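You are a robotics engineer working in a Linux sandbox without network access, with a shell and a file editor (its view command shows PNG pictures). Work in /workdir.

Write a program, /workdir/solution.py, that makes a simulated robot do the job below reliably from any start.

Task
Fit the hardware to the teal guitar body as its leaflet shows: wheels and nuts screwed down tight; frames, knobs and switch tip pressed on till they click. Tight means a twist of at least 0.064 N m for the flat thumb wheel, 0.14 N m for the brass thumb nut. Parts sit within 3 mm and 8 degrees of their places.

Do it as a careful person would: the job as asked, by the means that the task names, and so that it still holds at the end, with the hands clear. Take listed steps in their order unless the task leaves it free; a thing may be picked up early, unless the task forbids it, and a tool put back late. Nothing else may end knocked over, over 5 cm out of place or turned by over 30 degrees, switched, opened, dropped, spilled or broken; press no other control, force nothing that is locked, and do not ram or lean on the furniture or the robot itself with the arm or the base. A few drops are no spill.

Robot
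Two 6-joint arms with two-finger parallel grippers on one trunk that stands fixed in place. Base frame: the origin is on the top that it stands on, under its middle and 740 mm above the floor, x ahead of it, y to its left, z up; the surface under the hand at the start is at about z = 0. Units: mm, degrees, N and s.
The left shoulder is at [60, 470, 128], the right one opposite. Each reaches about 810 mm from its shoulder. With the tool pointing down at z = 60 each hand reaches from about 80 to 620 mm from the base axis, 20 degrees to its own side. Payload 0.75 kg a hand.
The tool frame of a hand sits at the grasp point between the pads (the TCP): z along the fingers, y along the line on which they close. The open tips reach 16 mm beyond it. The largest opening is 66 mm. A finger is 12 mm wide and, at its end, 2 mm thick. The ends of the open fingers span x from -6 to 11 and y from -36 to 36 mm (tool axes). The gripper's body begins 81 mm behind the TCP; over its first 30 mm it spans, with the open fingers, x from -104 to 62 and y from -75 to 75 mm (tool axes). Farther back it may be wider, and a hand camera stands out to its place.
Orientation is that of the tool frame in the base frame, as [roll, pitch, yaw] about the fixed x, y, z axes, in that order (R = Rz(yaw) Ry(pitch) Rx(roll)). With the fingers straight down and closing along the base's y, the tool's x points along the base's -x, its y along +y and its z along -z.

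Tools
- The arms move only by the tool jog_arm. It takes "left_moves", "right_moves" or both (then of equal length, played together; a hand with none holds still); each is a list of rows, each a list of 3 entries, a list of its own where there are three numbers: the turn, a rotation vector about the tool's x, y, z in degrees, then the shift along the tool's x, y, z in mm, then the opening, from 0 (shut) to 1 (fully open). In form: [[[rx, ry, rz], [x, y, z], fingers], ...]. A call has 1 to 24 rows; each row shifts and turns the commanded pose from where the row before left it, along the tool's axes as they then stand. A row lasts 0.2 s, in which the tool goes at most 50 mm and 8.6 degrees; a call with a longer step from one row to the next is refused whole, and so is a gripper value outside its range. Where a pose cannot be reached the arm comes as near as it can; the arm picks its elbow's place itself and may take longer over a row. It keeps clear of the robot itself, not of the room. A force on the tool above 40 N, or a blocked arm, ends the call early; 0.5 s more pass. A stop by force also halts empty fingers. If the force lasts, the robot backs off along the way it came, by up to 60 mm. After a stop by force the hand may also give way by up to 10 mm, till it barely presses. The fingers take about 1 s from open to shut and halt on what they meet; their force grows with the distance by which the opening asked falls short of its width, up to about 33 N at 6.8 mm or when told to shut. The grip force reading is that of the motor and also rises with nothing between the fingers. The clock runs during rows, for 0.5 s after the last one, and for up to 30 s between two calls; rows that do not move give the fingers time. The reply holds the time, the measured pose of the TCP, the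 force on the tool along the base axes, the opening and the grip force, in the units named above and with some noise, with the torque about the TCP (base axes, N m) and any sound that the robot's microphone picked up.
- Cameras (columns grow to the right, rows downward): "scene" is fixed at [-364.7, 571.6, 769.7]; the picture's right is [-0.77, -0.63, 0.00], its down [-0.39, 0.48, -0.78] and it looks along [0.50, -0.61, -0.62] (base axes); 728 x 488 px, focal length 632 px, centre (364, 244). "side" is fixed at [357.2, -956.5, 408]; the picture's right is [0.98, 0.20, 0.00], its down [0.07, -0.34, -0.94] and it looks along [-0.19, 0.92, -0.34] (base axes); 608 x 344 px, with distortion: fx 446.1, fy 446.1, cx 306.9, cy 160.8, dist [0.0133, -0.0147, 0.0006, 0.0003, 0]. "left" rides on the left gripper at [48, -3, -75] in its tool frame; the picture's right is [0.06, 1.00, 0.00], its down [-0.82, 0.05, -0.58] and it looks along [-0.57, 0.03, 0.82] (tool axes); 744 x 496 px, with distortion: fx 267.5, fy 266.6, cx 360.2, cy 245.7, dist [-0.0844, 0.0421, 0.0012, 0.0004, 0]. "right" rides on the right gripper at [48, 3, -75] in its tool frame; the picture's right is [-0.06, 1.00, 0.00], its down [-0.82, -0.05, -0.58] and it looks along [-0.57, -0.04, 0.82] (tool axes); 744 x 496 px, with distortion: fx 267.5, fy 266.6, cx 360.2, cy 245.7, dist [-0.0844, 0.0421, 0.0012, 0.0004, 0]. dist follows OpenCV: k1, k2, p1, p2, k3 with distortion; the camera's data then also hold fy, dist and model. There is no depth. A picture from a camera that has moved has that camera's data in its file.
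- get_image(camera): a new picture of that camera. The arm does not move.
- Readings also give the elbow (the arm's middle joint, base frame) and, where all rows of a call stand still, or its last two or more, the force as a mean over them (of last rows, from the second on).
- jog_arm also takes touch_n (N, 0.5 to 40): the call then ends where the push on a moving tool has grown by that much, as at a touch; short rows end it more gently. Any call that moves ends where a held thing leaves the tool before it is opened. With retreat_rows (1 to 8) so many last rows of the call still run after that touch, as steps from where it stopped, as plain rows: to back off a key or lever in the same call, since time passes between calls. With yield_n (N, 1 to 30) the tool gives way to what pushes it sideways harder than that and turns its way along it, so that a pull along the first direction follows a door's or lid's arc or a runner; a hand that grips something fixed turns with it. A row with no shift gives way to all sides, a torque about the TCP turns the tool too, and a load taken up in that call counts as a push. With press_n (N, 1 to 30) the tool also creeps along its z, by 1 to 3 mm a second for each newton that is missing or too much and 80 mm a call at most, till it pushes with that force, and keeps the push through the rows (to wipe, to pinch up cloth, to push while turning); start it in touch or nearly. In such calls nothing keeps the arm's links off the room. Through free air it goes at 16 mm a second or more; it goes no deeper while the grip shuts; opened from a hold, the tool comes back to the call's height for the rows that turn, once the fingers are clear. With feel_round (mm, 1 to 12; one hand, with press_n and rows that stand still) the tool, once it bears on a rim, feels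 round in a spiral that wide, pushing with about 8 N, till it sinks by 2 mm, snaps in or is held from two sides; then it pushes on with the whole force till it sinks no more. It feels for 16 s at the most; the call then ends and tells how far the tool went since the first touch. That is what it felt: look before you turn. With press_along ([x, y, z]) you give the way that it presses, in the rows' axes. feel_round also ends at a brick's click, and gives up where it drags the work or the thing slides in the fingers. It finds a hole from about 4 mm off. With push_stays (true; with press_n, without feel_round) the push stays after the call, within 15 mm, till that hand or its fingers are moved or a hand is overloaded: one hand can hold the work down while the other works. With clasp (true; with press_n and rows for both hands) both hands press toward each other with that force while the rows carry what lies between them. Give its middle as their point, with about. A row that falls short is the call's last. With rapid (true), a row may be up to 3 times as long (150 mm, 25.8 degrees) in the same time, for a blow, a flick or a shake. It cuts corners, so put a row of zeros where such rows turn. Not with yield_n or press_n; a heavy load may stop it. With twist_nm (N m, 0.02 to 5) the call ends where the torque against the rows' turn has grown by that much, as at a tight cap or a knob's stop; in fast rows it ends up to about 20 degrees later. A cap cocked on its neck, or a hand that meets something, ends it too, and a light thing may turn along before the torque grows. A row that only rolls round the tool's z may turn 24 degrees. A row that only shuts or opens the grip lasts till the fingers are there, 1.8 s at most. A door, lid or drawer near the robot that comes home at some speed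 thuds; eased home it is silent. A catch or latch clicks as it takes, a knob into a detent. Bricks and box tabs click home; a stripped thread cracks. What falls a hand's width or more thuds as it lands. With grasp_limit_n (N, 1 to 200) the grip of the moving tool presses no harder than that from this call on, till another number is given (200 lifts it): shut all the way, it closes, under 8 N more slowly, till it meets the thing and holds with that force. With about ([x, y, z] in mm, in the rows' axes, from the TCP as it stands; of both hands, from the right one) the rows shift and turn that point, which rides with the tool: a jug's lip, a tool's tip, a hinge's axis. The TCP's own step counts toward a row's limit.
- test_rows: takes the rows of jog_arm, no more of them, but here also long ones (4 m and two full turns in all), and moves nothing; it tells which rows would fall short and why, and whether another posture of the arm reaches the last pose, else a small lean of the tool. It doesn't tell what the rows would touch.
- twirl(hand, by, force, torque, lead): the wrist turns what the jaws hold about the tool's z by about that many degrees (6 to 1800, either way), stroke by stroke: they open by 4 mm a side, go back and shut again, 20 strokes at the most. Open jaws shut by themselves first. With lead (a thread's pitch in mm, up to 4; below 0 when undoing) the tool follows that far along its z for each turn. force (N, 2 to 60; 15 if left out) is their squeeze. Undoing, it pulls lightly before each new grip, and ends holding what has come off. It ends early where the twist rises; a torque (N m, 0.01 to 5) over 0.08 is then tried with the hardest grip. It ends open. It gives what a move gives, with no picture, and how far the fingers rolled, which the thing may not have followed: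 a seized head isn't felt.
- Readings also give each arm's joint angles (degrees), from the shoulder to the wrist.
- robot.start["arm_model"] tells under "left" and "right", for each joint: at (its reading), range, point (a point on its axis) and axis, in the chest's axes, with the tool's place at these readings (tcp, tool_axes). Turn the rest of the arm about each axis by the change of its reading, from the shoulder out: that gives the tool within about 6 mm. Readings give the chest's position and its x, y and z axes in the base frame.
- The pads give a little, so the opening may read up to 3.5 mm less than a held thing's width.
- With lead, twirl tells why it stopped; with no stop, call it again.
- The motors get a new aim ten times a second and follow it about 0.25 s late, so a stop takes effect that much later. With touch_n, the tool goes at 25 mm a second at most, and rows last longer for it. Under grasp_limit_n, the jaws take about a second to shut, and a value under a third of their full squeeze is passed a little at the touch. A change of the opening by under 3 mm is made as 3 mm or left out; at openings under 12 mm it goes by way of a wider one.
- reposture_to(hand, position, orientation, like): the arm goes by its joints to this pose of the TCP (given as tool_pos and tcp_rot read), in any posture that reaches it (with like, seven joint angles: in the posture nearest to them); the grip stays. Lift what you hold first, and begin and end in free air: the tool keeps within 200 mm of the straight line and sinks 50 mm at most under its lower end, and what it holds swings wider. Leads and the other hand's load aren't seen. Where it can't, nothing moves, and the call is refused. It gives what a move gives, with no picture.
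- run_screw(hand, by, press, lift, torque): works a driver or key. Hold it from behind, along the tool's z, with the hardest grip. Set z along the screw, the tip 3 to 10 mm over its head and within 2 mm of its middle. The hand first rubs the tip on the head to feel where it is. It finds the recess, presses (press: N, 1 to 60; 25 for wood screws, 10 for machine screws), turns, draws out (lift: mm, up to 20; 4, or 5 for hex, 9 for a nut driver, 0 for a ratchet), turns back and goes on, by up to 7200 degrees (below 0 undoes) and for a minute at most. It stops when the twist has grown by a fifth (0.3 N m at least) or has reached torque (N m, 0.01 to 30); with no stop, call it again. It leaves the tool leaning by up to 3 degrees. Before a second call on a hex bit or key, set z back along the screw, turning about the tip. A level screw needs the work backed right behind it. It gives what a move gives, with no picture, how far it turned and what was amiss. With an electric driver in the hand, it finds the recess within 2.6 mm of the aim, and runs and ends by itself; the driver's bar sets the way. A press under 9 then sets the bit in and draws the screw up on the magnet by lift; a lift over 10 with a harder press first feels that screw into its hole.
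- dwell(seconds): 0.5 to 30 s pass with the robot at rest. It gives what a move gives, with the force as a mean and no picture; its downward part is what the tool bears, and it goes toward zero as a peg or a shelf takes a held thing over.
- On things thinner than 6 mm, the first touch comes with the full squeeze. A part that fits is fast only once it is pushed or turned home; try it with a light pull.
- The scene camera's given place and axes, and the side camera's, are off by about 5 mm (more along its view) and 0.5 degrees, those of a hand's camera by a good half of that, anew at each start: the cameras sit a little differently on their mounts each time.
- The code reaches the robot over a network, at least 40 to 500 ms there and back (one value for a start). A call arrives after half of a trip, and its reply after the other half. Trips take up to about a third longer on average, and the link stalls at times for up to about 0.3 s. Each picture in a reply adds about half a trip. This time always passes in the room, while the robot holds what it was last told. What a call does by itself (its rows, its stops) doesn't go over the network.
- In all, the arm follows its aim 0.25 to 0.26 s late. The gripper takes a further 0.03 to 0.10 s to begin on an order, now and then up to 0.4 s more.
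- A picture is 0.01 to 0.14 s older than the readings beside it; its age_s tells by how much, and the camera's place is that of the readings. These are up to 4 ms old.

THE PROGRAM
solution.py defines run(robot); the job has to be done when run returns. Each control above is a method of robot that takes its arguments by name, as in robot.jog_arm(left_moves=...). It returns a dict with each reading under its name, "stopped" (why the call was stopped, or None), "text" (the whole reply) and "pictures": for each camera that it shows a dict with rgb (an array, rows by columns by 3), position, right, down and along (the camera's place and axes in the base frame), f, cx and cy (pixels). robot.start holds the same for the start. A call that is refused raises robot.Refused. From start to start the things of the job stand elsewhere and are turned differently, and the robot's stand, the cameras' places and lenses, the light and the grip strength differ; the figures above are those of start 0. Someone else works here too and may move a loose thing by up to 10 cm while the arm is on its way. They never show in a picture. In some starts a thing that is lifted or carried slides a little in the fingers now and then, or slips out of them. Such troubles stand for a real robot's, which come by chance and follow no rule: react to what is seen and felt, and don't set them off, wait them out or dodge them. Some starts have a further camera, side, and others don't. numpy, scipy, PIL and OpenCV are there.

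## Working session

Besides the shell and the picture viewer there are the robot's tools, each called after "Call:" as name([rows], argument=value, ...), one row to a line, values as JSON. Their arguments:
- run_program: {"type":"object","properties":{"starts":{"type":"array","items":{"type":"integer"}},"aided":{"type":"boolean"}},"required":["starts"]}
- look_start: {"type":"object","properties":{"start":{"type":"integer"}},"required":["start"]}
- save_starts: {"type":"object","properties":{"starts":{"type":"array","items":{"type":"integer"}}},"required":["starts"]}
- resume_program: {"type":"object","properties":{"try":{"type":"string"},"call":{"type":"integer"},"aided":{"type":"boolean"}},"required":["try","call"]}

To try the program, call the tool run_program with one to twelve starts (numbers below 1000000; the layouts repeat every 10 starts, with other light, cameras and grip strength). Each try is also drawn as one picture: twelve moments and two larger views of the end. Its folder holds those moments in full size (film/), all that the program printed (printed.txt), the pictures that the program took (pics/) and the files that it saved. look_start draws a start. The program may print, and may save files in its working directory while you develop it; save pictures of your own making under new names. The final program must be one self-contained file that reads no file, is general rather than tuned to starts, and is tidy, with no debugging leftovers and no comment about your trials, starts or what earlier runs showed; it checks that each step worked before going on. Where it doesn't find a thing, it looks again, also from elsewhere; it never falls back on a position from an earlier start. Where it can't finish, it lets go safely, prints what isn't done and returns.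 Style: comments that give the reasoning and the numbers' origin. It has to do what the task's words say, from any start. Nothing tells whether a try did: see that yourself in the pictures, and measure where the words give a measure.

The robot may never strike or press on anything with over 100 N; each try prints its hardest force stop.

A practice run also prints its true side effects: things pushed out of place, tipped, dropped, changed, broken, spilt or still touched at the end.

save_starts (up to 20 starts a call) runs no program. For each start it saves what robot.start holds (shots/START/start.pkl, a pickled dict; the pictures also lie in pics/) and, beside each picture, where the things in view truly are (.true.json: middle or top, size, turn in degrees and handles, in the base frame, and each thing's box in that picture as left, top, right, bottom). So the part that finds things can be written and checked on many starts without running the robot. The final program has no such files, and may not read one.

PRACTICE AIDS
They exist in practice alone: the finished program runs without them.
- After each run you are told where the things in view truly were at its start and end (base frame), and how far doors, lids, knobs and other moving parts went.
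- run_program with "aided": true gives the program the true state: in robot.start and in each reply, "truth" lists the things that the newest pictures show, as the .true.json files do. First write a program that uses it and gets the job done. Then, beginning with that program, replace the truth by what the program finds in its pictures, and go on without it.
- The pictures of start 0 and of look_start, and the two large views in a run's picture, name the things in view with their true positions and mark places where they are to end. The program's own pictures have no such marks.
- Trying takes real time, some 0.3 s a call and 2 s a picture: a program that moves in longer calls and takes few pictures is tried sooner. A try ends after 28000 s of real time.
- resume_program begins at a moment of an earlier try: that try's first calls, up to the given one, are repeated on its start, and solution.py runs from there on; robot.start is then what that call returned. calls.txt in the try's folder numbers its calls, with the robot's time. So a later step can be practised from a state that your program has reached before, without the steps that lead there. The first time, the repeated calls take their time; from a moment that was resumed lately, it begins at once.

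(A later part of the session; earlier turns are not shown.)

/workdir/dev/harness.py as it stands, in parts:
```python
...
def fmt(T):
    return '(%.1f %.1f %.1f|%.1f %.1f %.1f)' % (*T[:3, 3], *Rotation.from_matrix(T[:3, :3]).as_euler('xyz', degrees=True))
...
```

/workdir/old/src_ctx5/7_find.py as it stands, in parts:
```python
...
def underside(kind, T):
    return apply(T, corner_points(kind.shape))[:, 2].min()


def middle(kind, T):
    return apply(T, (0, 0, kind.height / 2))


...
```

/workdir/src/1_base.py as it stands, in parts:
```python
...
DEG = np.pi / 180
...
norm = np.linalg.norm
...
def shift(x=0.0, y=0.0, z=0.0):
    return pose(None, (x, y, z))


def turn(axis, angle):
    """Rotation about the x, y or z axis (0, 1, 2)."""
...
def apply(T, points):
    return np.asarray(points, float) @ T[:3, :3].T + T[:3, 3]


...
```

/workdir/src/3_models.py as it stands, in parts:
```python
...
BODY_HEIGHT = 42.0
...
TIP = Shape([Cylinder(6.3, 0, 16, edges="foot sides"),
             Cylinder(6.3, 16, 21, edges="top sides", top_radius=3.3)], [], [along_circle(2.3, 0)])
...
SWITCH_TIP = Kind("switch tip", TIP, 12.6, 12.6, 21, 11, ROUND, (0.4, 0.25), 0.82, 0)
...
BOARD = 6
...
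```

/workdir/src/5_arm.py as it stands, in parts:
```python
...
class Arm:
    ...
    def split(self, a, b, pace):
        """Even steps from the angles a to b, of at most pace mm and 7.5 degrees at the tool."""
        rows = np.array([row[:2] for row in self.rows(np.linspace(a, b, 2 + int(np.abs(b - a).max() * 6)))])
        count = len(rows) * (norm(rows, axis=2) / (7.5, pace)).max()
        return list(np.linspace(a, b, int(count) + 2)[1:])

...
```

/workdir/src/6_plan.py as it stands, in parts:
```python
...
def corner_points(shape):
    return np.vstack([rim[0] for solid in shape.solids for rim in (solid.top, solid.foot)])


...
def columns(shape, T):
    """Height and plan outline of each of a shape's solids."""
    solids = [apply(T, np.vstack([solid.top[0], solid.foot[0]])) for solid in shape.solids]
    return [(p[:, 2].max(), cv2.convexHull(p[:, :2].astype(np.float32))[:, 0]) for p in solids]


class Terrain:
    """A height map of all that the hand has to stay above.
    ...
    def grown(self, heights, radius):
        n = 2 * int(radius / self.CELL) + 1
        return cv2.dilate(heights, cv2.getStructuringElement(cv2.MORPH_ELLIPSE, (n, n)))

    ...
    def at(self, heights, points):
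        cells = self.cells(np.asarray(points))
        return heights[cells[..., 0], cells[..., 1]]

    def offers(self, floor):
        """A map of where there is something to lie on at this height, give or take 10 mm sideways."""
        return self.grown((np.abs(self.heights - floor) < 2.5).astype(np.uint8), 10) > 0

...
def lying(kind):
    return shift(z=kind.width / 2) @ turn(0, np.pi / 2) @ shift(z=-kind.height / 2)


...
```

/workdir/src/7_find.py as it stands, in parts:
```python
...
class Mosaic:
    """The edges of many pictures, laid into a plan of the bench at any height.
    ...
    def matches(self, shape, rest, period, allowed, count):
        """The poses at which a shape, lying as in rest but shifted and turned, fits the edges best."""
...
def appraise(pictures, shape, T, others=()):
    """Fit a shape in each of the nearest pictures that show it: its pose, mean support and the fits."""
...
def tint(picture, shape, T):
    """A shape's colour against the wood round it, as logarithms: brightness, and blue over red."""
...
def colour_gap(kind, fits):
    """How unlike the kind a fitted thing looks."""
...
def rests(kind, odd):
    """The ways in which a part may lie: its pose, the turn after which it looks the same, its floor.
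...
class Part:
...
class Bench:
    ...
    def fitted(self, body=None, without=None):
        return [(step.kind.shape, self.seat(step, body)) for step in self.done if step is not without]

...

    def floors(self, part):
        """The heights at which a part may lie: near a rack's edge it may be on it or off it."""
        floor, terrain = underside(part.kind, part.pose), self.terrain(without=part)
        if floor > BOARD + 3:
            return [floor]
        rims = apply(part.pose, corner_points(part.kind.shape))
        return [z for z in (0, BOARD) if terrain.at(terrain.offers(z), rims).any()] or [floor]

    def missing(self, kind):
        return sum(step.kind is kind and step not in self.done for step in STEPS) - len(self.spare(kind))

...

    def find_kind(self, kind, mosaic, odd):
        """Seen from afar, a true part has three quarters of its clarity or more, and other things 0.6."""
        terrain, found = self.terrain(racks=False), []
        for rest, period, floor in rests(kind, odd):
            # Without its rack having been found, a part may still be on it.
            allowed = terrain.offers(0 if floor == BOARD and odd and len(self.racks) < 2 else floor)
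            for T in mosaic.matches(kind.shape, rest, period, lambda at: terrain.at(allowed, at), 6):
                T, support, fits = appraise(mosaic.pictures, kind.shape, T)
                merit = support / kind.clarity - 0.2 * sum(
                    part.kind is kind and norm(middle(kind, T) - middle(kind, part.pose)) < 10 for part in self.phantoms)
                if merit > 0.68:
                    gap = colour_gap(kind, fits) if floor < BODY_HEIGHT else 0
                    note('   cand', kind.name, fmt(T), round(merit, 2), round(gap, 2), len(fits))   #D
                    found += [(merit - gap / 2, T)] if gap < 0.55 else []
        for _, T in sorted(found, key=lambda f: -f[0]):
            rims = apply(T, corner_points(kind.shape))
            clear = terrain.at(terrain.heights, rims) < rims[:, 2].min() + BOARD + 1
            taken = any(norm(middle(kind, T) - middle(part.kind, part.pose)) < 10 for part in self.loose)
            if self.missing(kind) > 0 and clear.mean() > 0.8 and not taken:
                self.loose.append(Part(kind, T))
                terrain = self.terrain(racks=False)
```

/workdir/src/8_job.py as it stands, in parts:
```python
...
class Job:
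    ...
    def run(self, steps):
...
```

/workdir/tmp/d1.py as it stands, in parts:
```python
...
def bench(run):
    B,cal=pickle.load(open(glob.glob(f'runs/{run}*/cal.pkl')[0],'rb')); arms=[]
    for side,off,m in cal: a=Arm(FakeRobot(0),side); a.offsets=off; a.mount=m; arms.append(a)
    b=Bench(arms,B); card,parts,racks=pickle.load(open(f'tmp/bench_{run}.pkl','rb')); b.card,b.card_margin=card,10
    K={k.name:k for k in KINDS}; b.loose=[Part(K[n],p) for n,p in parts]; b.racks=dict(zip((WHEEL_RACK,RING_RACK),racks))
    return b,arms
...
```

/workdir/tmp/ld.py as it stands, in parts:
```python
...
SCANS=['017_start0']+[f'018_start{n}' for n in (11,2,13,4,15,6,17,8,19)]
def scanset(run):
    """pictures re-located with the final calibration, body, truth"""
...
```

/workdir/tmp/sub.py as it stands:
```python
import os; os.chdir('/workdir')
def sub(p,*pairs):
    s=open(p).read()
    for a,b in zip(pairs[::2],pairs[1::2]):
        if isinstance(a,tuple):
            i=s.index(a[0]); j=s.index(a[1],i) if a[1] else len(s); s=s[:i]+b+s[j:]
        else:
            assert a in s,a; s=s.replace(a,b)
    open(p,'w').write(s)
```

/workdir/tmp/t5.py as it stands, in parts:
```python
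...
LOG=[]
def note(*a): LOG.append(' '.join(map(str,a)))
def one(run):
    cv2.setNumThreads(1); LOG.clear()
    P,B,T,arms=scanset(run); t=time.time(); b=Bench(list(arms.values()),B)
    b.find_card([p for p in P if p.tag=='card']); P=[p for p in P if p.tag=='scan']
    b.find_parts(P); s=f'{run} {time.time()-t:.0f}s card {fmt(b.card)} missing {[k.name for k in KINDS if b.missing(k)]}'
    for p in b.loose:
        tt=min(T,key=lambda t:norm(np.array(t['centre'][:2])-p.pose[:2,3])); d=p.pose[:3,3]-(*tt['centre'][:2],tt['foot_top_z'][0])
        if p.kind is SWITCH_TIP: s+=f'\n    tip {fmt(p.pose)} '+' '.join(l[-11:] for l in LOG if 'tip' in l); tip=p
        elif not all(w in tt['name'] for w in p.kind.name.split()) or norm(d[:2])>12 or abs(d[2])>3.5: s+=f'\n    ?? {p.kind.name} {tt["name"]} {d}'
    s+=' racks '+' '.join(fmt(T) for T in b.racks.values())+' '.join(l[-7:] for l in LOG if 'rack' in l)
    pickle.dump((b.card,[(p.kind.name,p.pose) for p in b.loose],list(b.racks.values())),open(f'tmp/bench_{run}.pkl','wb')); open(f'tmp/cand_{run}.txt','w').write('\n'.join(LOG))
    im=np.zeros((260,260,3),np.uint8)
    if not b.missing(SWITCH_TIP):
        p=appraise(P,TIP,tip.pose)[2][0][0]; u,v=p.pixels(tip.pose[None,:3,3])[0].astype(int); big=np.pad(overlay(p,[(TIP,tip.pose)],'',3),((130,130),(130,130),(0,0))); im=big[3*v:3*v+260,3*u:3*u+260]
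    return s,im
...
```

```bash
cd /workdir && python3 - <<'E'
exec(open('tmp/sub.py').read())
sub('src/7_find.py',
("    def find_kind(self, kind, mosaic, odd):",None),
'''    def taken(self):
        """A map of where a part cannot have its middle, as a known one is there."""
        things = self.fitted() + [(part.kind.shape, part.pose) for part in self.loose]
        parts = Terrain([column for thing in things for column in columns(*thing)])
        return parts.grown(parts.heights, 5) > 0

    def find_kind(self, kind, mosaic, odd):
        terrain, taken, found = self.terrain(racks=False), self.taken(), []
        for rest, period, floor in rests(kind, odd):
            # A part may be on a rack that has not been found.
            allowed = terrain.offers(0 if floor == BOARD and len(self.racks) < 2 else floor) & ~taken
            for T in mosaic.matches(kind.shape, rest, period, lambda at: terrain.at(allowed, at), 6):
                T, support, fits = appraise(mosaic.pictures, kind.shape, T)
                # From afar a true part has three quarters of its clarity or more, other things about 0.6.
                merit = support / kind.clarity - 0.2 * sum(
                    part.kind is kind and norm(middle(kind, T) - middle(kind, part.pose)) < 10
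                    for part in self.phantoms)
                if merit > 0.68:
                    gap = colour_gap(kind, fits) if floor < BODY_HEIGHT else 0
                    # At a wrong height the pictures disagree about where it is.
                    scatter = norm(np.std([middle(kind, f.pose) for _, f in fits], 0))
                    note('   cand', kind.name, fmt(T), round(merit, 2), round(gap, 2), round(scatter, 1), len(fits))   #D
                    found += [(merit - gap / 2 - scatter / 20, T)] if gap < 0.55 else []
        for _, T in sorted(found, key=lambda f: -f[0]):
            rims = apply(T, corner_points(kind.shape))
            if self.missing(kind) > 0 and terrain.at(taken, rims).mean() < 0.5 and not terrain.at(taken, rims.mean(0)):
                self.loose.append(Part(kind, T))
                taken = self.taken()
''',
("    def floors(self, part):","    def missing(self"),
'''    def floors(self, part):
        """The heights at which a part may lie: at a rack it may be beside it, on its board or perched."""
        floor, terrain = underside(part.kind, part.pose), self.terrain(without=part, racks=False)
        rims = apply(part.pose, corner_points(part.kind.shape))
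        heights = [z for z in {0, BOARD, BOARD + part.kind.perch}
                   if terrain.at(terrain.offers(min(z, BOARD)), rims).any() and abs(z - floor) < 9]
        return heights or [floor]

''')
sub('tmp/t5.py',"l[-11:] for l in LOG if 'tip' in l","l[-15:-2]+';' for l in LOG if 'tip' in l")
E
time python3 tmp/t5.py | sed 's/racks.*//'
```

```text
017_start0 32s card (523.2 42.8 0.0|0.0 0.0 1.9) missing []
    tip (208.6 -313.7 6.2|90.0 0.0 -120.9) 0.85 0.15 0.4; 0.71 0.16 1.0; 
018_start11 32s card (536.0 7.1 0.0|0.0 0.0 -0.6) missing []
    tip (585.8 -305.5 6.2|90.0 -0.0 -177.6) 0.97 0.39 0.5; ) 0.8 0.3 0.8; 
018_start2 31s card (515.6 -26.5 0.0|0.0 0.0 0.8) missing []
    tip (248.0 -283.4 6.2|90.0 0.0 -120.3) 0.79 0.13 0.9; 0.77 0.13 1.3; 
018_start13 32s card (508.5 -62.3 0.0|0.0 0.0 0.6) missing []
    tip (318.7 -393.6 6.2|90.0 0.0 -165.1) 0.84 0.06 0.6; 0.78 0.03 0.4; 
018_start4 32s card (517.5 -16.6 0.0|0.0 0.0 2.1) missing []
    tip (362.0 -411.9 12.2|90.0 0.0 -33.9) 0.88 0.02 0.7; 
018_start15 37s card (525.7 57.7 0.0|0.0 0.0 -0.4) missing []
    tip (81.8 -293.8 6.2|90.0 0.0 -57.9) 0.88 0.03 0.3; 0.73 0.03 0.9;
    ?? thumb nut brass thumb nut [-0.99 -5.68  6.95] 
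018_start6 31s card (520.7 -35.8 0.0|0.0 0.0 -1.0) missing []
    tip (423.3 -321.1 12.2|89.9 -0.0 11.3) 0.78 0.32 2.5; 
018_start17 33s card (527.2 -32.0 0.0|0.0 0.0 -1.8) missing []
    tip (156.1 -248.5 6.2|90.0 -0.0 -123.3) 0.88 0.03 1.2; 0.71 0.03 1.3;  0.83 0.4 2.4; 0.71 0.37 3.3; 
018_start8 30s card (516.0 -25.4 0.0|0.0 0.0 -0.5) missing []
    tip (500.3 -264.1 6.2|90.0 0.0 43.5) 0.74 0.07 1.5; 0.75 0.06 0.9; 
018_start19 31s card (524.8 -28.1 0.0|0.0 0.0 2.2) missing []
    tip (97.8 -368.6 6.2|90.0 0.0 91.3) 0.84 0.44 0.6; 
real	3m14.102s
user	5m32.835s
sys	0m1.237s
```

```bash
cd /workdir && cat > tmp/d8.py <<'E'
exec(open('tmp/d1.py').read().split("if __name__")[0])
TRUE=dict(zip(SCANS,[(208.6,-313.7,-121),(585.8,-305.5,-177),(248,-283.4,-110),(318.7,-393.6,-165),(362,-412,-34),(81.8,-293.8,-58),(196.3,-288.8,-93),(156,-248.5,-128),(512.5,-282,-150),(97.8,-368.6,91)]))
def one(run):
    cv2.setNumThreads(1)
    b,arms=bench(run); P,B,T,_=scanset(run); P=[p for p in P if p.tag=='scan']; m=Mosaic(P); b.loose=[p for p in b.loose if p.kind is not SWITCH_TIP]
    ter,taken=b.terrain(racks=False),b.taken(); x,y,a=TRUE[run]; c=middle(SWITCH_TIP,shift(x,y,6.3)@turn(2,a*DEG)@turn(0,np.pi/2)); s=run[4:]
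    for z in (0,6):
        al=ter.offers(z)&~taken; s+=f'\n  z{z}:'
        for i,Tm in enumerate(m.matches(TIP,shift(z=z)@lying(SWITCH_TIP),2*np.pi,lambda at:ter.at(al,at),30)):
            T2,su,f=appraise(P,TIP,Tm); tr=norm(middle(SWITCH_TIP,T2)[:2]-c[:2])<9
            if su>.52 or tr:
                t=np.array([tint(p,TIP,ff.pose) for p,ff in f])
                s+=f" {'*' if tr else ''}{i}:{su/.82:.2f},{max(ff.support for _,ff in f):.2f},b{t[:,0].max():.1f},c{np.median(t[:,1]):.2f}"
    return s
from multiprocessing import Pool
print('\n'.join(Pool(2).map(one,SCANS)))
E
python3 tmp/d8.py
```

```text
start0
  z0: *1:0.85,0.81,b0.5,c0.20 *2:0.71,0.65,b0.5,c0.21
  z6:
start11
  z0: *0:0.97,0.93,b0.6,c0.16 *3:0.80,0.80,b0.5,c0.24
  z6:
start2
  z0: *2:0.79,0.74,b0.5,c0.15 *4:0.77,0.78,b0.5,c0.20
  z6:
start13
  z0: *0:0.84,0.74,b0.4,c0.22 *1:0.78,0.65,b0.4,c0.23
  z6: *4:0.41,0.42,b0.4,c0.21
start4
  z0: *1:0.61,0.61,b0.5,c0.27 *15:0.85,0.80,b0.4,c0.33
  z6: *0:0.88,0.79,b0.4,c0.33 *2:0.62,0.56,b0.5,c0.29 *27:0.30,0.34,b0.4,c0.20
start15
  z0: *1:0.88,0.82,b0.7,c0.25 *2:0.73,0.72,b0.8,c0.25 13:0.78,0.70,b-0.2,c0.43
  z6: 11:0.81,0.85,b0.3,c0.01
start6
  z0: 0:0.65,0.60,b0.3,c-0.05 *5:0.61,0.55,b0.3,c0.18 *8:0.73,0.76,b0.4,c0.20
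  z6: 0:0.65,0.57,b0.3,c-0.04 2:0.65,0.69,b-0.0,c0.03 5:0.78,0.75,b0.2,c0.01 10:0.70,0.69,b0.3,c-0.04
start17
  z0: *0:0.88,0.86,b0.7,c0.23 *1:0.71,0.66,b0.7,c0.24
  z6: 3:0.83,0.69,b0.0,c0.06 4:0.71,0.62,b-0.0,c0.05
start8
  z0: *0:0.74,0.71,b0.5,c0.28 *2:0.75,0.76,b0.5,c0.33 9:0.64,0.68,b0.7,c0.64
  z6: 6:0.73,0.70,b0.4,c-0.02 14:0.83,0.70,b0.0,c0.04
start19
  z0: *0:0.84,0.76,b0.8,c0.15 *1:0.67,0.61,b0.5,c0.18
  z6: 0:0.67,0.66,b0.1,c-0.02 6:0.71,0.66,b0.3,c0.00 15:0.73,0.68,b-0.0,c0.02
```

```bash
cd /workdir && ls && wc -l src/* && cat mk.sh
```

```text
__pycache__
dev
mk.sh
old
pics
runs
shots
solution.py
src
start0
tmp
    74 src/1_base.py
   117 src/2_shapes.py
   154 src/3_models.py
   263 src/4_vision.py
   319 src/5_arm.py
   297 src/6_plan.py
   342 src/7_find.py
   420 src/8_job.py
  1986 total
#!/bin/bash
# usage: mk.sh [dev script]  -> builds solution.py
cd /workdir
if [ -z "$1" ]; then cat src/[0-9]*.py > solution.py; else cat src/[0-9]*.py dev/harness.py "$@" > solution.py; fi
python3 -m py_compile solution.py && wc -l solution.py
```

```bash
cd /workdir && cat src/1* src/2* src/3*
```

```text
"""Fit the hardware to the guitar body, in the order of its leaflet.

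Units are mm, N and radians; poses are 4x4 matrices in the base frame.
"""
import re
from collections import namedtuple
from copy import copy
from functools import lru_cache

import cv2
import numpy as np
from scipy.interpolate import CubicSpline
from scipy.spatial.transform import Rotation

DEG = np.pi / 180
inv = np.linalg.inv
norm = np.linalg.norm


# ---------------------------------------------------------------- poses

def pose(rotation=None, position=(0, 0, 0)):
    T = np.eye(4)
    if rotation is not None:
        T[:3, :3] = rotation
    T[:3, 3] = position
    return T


def shift(x=0.0, y=0.0, z=0.0):
    return pose(None, (x, y, z))


def turn(axis, angle):
    """Rotation about the x, y or z axis (0, 1, 2)."""
    i, j = (axis + 1) % 3, (axis + 2) % 3
    T = np.eye(4)
    T[i, i] = T[j, j] = np.cos(angle)
    T[j, i] = np.sin(angle)
    T[i, j] = -T[j, i]
    return T


def from_vector(v):
    """Pose from a shift and a rotation vector."""
    return pose(cv2.Rodrigues(np.array(v[3:], float))[0], v[:3])


def to_vector(T):
    return np.r_[T[:3, 3], Rotation.from_matrix(T[:3, :3]).as_rotvec()]


def apply(T, points):
    return np.asarray(points, float) @ T[:3, :3].T + T[:3, 3]


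def wrap(angle, period=2 * np.pi):
    return (angle + period / 2) % period - period / 2


def heading(T):
    return np.arctan2(T[1, 0], T[0, 0])


def lean(T):
    """Angle between a pose's z axis and straight up."""
    return np.arccos(np.clip(T[2, 2], -1, 1))


def standing(x, y, z, yaw=0.0):
    return shift(x, y, z) @ turn(2, yaw)


DOWN = turn(1, np.pi)   # fingers down, closing along y, camera on the robot's side


# ---------------------------------------------------------------- shapes

def along_edges(corners, z, step=2.0, closed=True):
    """Points on a polygon's sides, clear of its corners, and the sides' directions."""
    corners = np.array(corners, float)
    ends = np.roll(corners, -1, 0)
    points, directions = [], []
    for a, b in list(zip(corners, ends))[:None if closed else -1]:
        n = max(2, int(norm(b - a) / step))
        points.append(a + (np.arange(n)[:, None] + 1) / (n + 1) * (b - a))
        directions.append(np.tile((b - a) / norm(b - a), (n, 1)))
    points, directions = np.vstack(points), np.vstack(directions)
    return np.c_[points, np.full(len(points), z)], np.c_[directions, np.zeros(len(points))]


def along_circle(radius, z, at=(0, 0)):
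    a = np.linspace(0, 2 * np.pi, int(np.clip(4 * radius, 14, 48)), endpoint=False)
    return (np.c_[at[0] + radius * np.cos(a), at[1] + radius * np.sin(a), 0 * a + z],
            np.c_[-np.sin(a), np.cos(a), 0 * a])


def rectangle(width, length, at=(0, 0)):
    return np.array([(-1, -1), (1, -1), (1, 1), (-1, 1)]) * (width / 2, length / 2) + at


class Solid:
    """An upright convex column from z0 to z1: the base of Cylinder and Prism.

    edges names those that show in a picture: "top", "foot" and "sides".
    """

    def contour(self, eye):
        for name, (points, directions), faces_eye in (("top", self.top, eye[2] > self.z1),
                                                      ("foot", self.foot, eye[2] < self.z0)):
            if name in self.edges:
                outward = np.c_[directions[:, 1], -directions[:, 0]]
                keep = faces_eye | ((outward * (eye[:2] - points[:, :2])).sum(1) > 0)
                yield points[keep], directions[keep]
        n = int((self.z1 - self.z0) / 1.6) - 1
        if "sides" in self.edges and n > 1:
            for a, b in self.uprights(eye):
                a, b = np.r_[a, self.z0], np.r_[b, self.z1]
                yield np.linspace(a, b, n + 2)[1:-1], np.tile((b - a) / norm(b - a), (n, 1))

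    def hides(self, points, eye, margin):
        """Which points have this solid, grown by margin, between them and the eye."""
        ray = eye - points
        rise = np.where(np.abs(ray[:, 2]) < 1e-6, 1e-6, ray[:, 2])
        a, b = (self.z0 - margin - points[:, 2]) / rise, (self.z1 + margin - points[:, 2]) / rise
        enter, leave = np.maximum(np.minimum(a, b), 0), np.minimum(np.maximum(a, b), 1)
        return (enter < leave) & self.crossed(points[:, :2], ray[:, :2], enter, leave, margin)


class Cylinder(Solid):
    def __init__(self, radius, z0, z1, at=(0, 0), edges="top foot sides", top_radius=None):
        self.radius, self.top_radius = radius, top_radius or radius
        self.z0, self.z1, self.at, self.edges = z0, z1, np.array(at, float), edges
        self.top, self.foot = along_circle(self.top_radius, z1, at), along_circle(radius, z0, at)

    def uprights(self, eye):
        off = eye[:2] - self.at
        widening = (self.top_radius - self.radius) / (self.z1 - self.z0)
        radius = self.radius + widening * (eye[2] - self.z0)
        if norm(off) < abs(radius) + 0.2 * abs(eye[2] - self.z1):   # seen end on
            return []
        a = np.arctan2(off[1], off[0]) + np.array([-1, 1]) * np.arccos(radius / norm(off))
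        return [(self.at + self.radius * d, self.at + self.top_radius * d)
                for d in np.c_[np.cos(a), np.sin(a)]]

    def crossed(self, start, ray, enter, leave, margin):
        start = start - self.at
        t = np.clip(-(start * ray).sum(1) / ((ray * ray).sum(1) + 1e-9), enter, leave)
        return norm(start + t[:, None] * ray, axis=1) < self.top_radius + margin


class Prism(Solid):
    def __init__(self, corners, z0, z1, edges="top foot sides"):
        self.corners, self.z0, self.z1, self.edges = np.array(corners, float), z0, z1, edges
        self.top, self.foot = along_edges(corners, z1), along_edges(corners, z0)
        side = np.roll(self.corners, -1, 0) - self.corners
        self.normals = np.c_[side[:, 1], -side[:, 0]] / norm(side, axis=1)[:, None]

    def uprights(self, eye):
        near = (self.normals * (eye[:2] - self.corners)).sum(1) > 0
        return [(corner, corner) for corner in self.corners[near != np.roll(near, 1)]]

    def crossed(self, start, ray, enter, leave, margin):
        room = (self.normals * self.corners).sum(1) + margin - start @ self.normals.T
        rate = ray @ self.normals.T
        t = room / np.where(np.abs(rate) < 1e-9, 1e-9, rate)
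        enter = np.maximum(enter, np.where(rate < 0, t, -np.inf).max(1))
        return enter < np.minimum(leave, np.where(rate >= 0, t, np.inf).min(1))


class Shape:
    """Solids, plus lines drawn on faces that look up (marks) or down (undermarks)."""

    def __init__(self, solids, marks=(), undermarks=()):
        self.solids, self.marks, self.undermarks = list(solids), list(marks), list(undermarks)

    def contour(self, eye, smallest=0):
        """Points on the edges that the eye can see, and the edges' directions."""
        lines = [line for solid in self.solids for line in solid.contour(eye)]
        lines += [line for line in self.marks if eye[2] > line[0][0, 2]]
        lines += [line for line in self.undermarks if eye[2] < line[0][0, 2]]
        lines = [line for line in lines if len(line[0]) and np.ptp(line[0], axis=0).max() > smallest]
        points, directions = (np.vstack(a) for a in zip(*lines))
        # Where an edge is foreshortened its points would pile up, so they are thinned out.
        length = norm(np.cross(directions, points - eye), axis=1) / norm(points - eye, axis=1)
        seen = (np.diff(np.floor(np.cumsum(np.minimum(1.2 * length, 1))), prepend=0) > 0)
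        seen &= (length > 0.2) & ~self.hides(points, eye, -0.4)
        return points[seen], directions[seen]

    def hides(self, points, eye, margin):
        return np.any([solid.hides(points, eye, margin) for solid in self.solids], axis=0)


# ---------------------------------------------------------------- the guitar
# All sizes were measured from hand-camera pictures.  The body's frame has its origin on the
# top face in the middle of the bridge cavity, y toward the neck and x toward the switch side.

BODY_HEIGHT = 42.0
OUTLINE = [
    (-34.6, 185.3), (-36.2, 184.3), (-39, 177.2), (-43, 163.8), (-47, 156.2), (-54.8, 160.3),
    (-58.9, 168.2), (-63.6, 177.8), (-72.9, 189.7), (-100.9, 187.7), (-112.8, 175.1),
    (-117.9, 159.4), (-120.8, 138.4), (-117.4, 107.8), (-109.3, 86.2), (-105.9, 63),
    (-114.9, 36.9), (-129.1, 18.5), (-143.9, -7.4), (-152.2, -38.1), (-153.2, -61.2),
    (-152.1, -83.5), (-146.9, -116.1), (-131, -141.1), (-109.9, -157.2), (-83, -170.8),
    (-57.2, -169.1), (-42.7, -162.2), (-9.6, -146), (17.6, -144), (37.9, -150.5),
    (70.4, -164.4), (88.9, -170), (108.3, -165.6), (123.6, -151.7), (134.6, -139.8),
    (148.2, -112.5), (149.8, -88.4), (148.4, -63.8), (146.6, -34.9), (129.4, 16.6),
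    (118.6, 32.6), (101.8, 60.8), (101.3, 89), (111.3, 110.2), (121, 130.7), (125.9, 161.9),
    (119.9, 192.9), (109.8, 214.8), (100.1, 222.8), (81.6, 224), (69.7, 214.5), (64.7, 201.1),
    (62.2, 191.3), (56.2, 177.1), (53, 174.6), (44.2, 178.4), (36.8, 185.8), (34.6, 187.9)]
NECK_POCKET = [(27.3, 186), (27.3, 127.8), (-27.3, 127.8), (-27.3, 186)]
NECK_CAVITY, BRIDGE_CAVITY = (0, 86), (0, 0)
CAVITY_DEPTH = 17.7
BRIDGE_POSTS = [(-37, -46), (37, -46)]
TAIL_STUDS = [(-41, -94), (41, -94)]
POTS = [(-90, 10), (-110, -36), (-107, -85), (-83, -130)]   # from the neck to the tail
GUARD_PINS = [(-68, 70), (-74, 134)]
SWITCH = (90, 156)

Post = namedtuple("Post", "base_radius shoulder radius top")
BRIDGE_POST = Post(6.0, 4.5, 2.45, 23.2)
TAIL_STUD = Post(7.5, 3.6, 2.9, 24.4)
POT = Post(6.6, 2.5, 2.95, 12.2)
GUARD_PIN = Post(7.0, 7.5, 3.0, 13.3)
SWITCH_LEVER = Post(6.0, 7.5, 2.15, 18.6)


def body_outline(step):
    knots = np.r_[0, np.cumsum(norm(np.diff(OUTLINE, axis=0), axis=1))]
    curve, t = CubicSpline(knots, OUTLINE), np.arange(4, knots[-1] - 4, step)
    directions = curve(t, 1) / norm(curve(t, 1), axis=1)[:, None]
    return np.c_[curve(t), 0 * t], np.c_[directions, 0 * t]


def body_shape():
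    marks = [body_outline(3.5), along_edges(NECK_POCKET, 0.0, 3.0, closed=False)]
    marks += [along_edges(rectangle(72, 40, at), 0.0, 3.0) for at in (NECK_CAVITY, BRIDGE_CAVITY)]
    solids = []
    for post, places in ((BRIDGE_POST, BRIDGE_POSTS), (TAIL_STUD, TAIL_STUDS), (POT, POTS),
                         (GUARD_PIN, GUARD_PINS), (SWITCH_LEVER, [SWITCH])):
        for at in places:
            # A base's wall mirrors the lacquer, so only its top rim makes a sure edge.
            if post is POT:
                a = np.arange(6) * np.pi / 3
                corners = at + post.base_radius * np.c_[np.cos(a), np.sin(a)]
                solids.append(Prism(corners, 0, post.shoulder, edges="top"))
            else:
                solids.append(Cylinder(post.base_radius, 0, post.shoulder, at, edges="top"))
            solids.append(Cylinder(post.radius, post.shoulder, post.top - 0.6, at, edges="sides"))
    return Shape(solids, marks)


BODY = body_shape()


# ---------------------------------------------------------------- the parts
# A part's frame has its origin in the middle of its underside, z up and y along its length.

def washer_shape(radius, height, hole, edges="top foot sides"):
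    return Shape([Cylinder(radius, 0, height, edges=edges)],
                 [along_circle(hole, height)], [along_circle(hole, 0)])


def plate_shape(corners, height, hole, holes, edges="top foot sides", marks=()):
    return Shape([Prism(corners, 0, height, edges)],
                 [along_circle(hole, height, at) for at in holes] + list(marks),
                 [along_circle(hole, 0, at) for at in holes])


def frame_shape():
    outer, inner, height = (47.2, 90), (39.6, 71.6), 9
    bars = [Prism(rectangle(3.8, 90, (side * 21.7, 0)), 0, height, "") for side in (-1, 1)]
    bars += [Prism(rectangle(47.2, 9.2, (0, side * 40.4)), 0, height, "") for side in (-1, 1)]
    return Shape(bars, [along_edges(rectangle(*size), z)
                        for size in (outer, inner) for z in (0, height)])


PICKUP = Shape([Prism(rectangle(37.5, 69.6), 0, 34)],
               [along_circle(2.35, 34, (x, y)) for x in (-9.1, 9.1) for y in np.linspace(-25.4, 25.4, 6)])
FRAME = frame_shape()
WHEEL = washer_shape(9.5, 6, 2.85)
NUT = washer_shape(9.5, 11.7, 3.2)
RING = washer_shape(17.4, 3, 6.45, "top")
BRIDGE = plate_shape(rectangle(13.7, 89.7), 11, 3.2, [(0, -37), (0, 37)])
TAILPIECE = plate_shape(rectangle(18.7, 103.7), 12, 3.7, [(0, -41), (0, 41)])
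GUARD = plate_shape([(18.1, -50), (18.1, 50), (-10.9, 50), (-22.9, 35.7), (-13.1, -38), (-1.2, -50)],
                    3, 3.7, [(5.1, -30), (-0.9, 34)], "top")
KNOB = Shape([Cylinder(12.6, 0, 13), Cylinder(11, 13, 15.7, edges="top")], [], [along_circle(3.3, 0)])
TIP = Shape([Cylinder(6.3, 0, 16, edges="foot sides"),
             Cylinder(6.3, 16, 21, edges="top sides", top_radius=3.3)], [], [along_circle(2.3, 0)])

# width lies between the jaws and grip is the pads' height over the underside.  spins counts the
# turns about z that leave a part the same; a round one is tried in 24.  colour is what tint()
# gives for it, clarity is the share of its edges that a close picture shows as a rule, and perch
# is its height over the board of its rack.
Kind = namedtuple("Kind", "name shape width length height grip spins colour clarity perch")
ROUND = 24
SILVER, BLACK, YELLOW = (0.4, 0.45), (-0.7, 0.45), (0.1, -0.6)
PICKGUARD = Kind("pickguard", GUARD, 36, 100, 3, 2, 1, SILVER, 0.95, 8)
BLACK_TAILPIECE = Kind("tailpiece", TAILPIECE, 18.7, 103.7, 12, 7.5, 2, BLACK, 0.85, 0)
SILVER_PICKUP = Kind("silver pickup", PICKUP, 37.5, 69.6, 34, 27, 2, SILVER, 0.7, 0)
BLACK_PICKUP = Kind("black pickup", PICKUP, 37.5, 69.6, 34, 27, 2, BLACK, 0.85, 0)
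CREAM_FRAME = Kind("pickup frame", FRAME, 47.2, 90, 9, 7, 2, (-0.15, 0.05), 0.8, 0)
SILVER_BRIDGE = Kind("bridge", BRIDGE, 13.7, 89.7, 14, 7.5, 2, SILVER, 0.85, 0)
SWITCH_RING = Kind("switch ring", RING, 34.8, 34.8, 3, 3, ROUND, BLACK, 0.75, 8)
BLACK_KNOB = Kind("black knob", KNOB, 25.2, 25.2, 15.7, 7.5, ROUND, BLACK, 0.72, 0)
GOLD_KNOB = Kind("gold knob", KNOB, 25.2, 25.2, 15.7, 7.5, ROUND, YELLOW, 0.72, 0)
THUMB_WHEEL = Kind("thumb wheel", WHEEL, 19, 19, 6, 4.5, ROUND, SILVER, 0.85, 6)
THUMB_NUT = Kind("thumb nut", NUT, 19, 19, 11.7, 7, ROUND, YELLOW, 0.9, 0)
SWITCH_TIP = Kind("switch tip", TIP, 12.6, 12.6, 21, 11, ROUND, (0.4, 0.25), 0.82, 0)
# Large things are sought first, as a small shape can match a piece of one.
KINDS = [PICKGUARD, BLACK_TAILPIECE, SILVER_PICKUP, BLACK_PICKUP, CREAM_FRAME, SILVER_BRIDGE,
         SWITCH_RING, BLACK_KNOB, GOLD_KNOB, THUMB_WHEEL, THUMB_NUT, SWITCH_TIP]

# A rack shows by its board.  That looks the same when turned round, so pegs are put at both ends.
BOARD = 6
WHEEL_RACK = Shape([Prism(rectangle(168, 105), 0, BOARD, "top")]
                   + [Cylinder(2.5, BOARD, 18, (x, y), "") for x in (-59, 0, 59) for y in (-27.5, 27.5)]
                   + [Cylinder(2.5, BOARD, 18, (x, 0), "") for x in (-57, 57)])
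RING_RACK = Shape([Prism(rectangle(190, 52), 0, BOARD, "top"), Prism(rectangle(150, 16), BOARD, 13, "")])

# The leaflet's card has its origin in the middle of its foot and x up its face.
CARD_WIDTH, CARD_LENGTH, CARD_SLOPE = 420, 304, 60 * DEG
CARD = Shape([Prism(rectangle(CARD_LENGTH, CARD_WIDTH, (CARD_LENGTH / 2, 0)), -1, 0, "top")])


# ---------------------------------------------------------------- the leaflet's steps
# Heights are of a part's underside over the body's top: entry where it first meets its post or
# cavity, rest where it stops without being pressed or turned, seat where it ends.

Step = namedtuple("Step", "kind at yaw entry rest seat finish")
ACROSS = np.pi / 2
STEPS = [
    Step(SILVER_PICKUP, NECK_CAVITY, ACROSS, 0, -CAVITY_DEPTH, -CAVITY_DEPTH, None),
    Step(BLACK_PICKUP, BRIDGE_CAVITY, ACROSS, 0, -CAVITY_DEPTH, -CAVITY_DEPTH, None),
    *[Step(CREAM_FRAME, at, ACROSS, 16.3, 1, 0, "press") for at in (NECK_CAVITY, BRIDGE_CAVITY)],
    *[Step(THUMB_WHEEL, at, 0, BRIDGE_POST.top, 7.5, 4.5, "screw") for at in BRIDGE_POSTS],
    Step(BLACK_TAILPIECE, (0, -94), ACROSS, TAIL_STUD.top, 3.6, 3.6, None),
    Step(SILVER_BRIDGE, (0, -46), ACROSS, BRIDGE_POST.top, 10.3, 10.3, None),
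    *[Step(THUMB_NUT, at, 0, TAIL_STUD.top, 21.6, 15.6, "screw") for at in TAIL_STUDS],
    Step(SWITCH_RING, SWITCH, 0, SWITCH_LEVER.shoulder, 0, 0, None),
    Step(PICKGUARD, (-73.1, 100), 0, GUARD_PIN.top, 7.5, 7.5, None),
    Step(SWITCH_TIP, SWITCH, 0, SWITCH_LEVER.top, 8.3, 7.5, "press"),
    *[Step(BLACK_KNOB, at, 0, POT.top, 3.3, 2.5, "press") for at in POTS[2:]],
    *[Step(GOLD_KNOB, at, 0, POT.top, 3.3, 2.5, "press") for at in POTS[:2]]]
```

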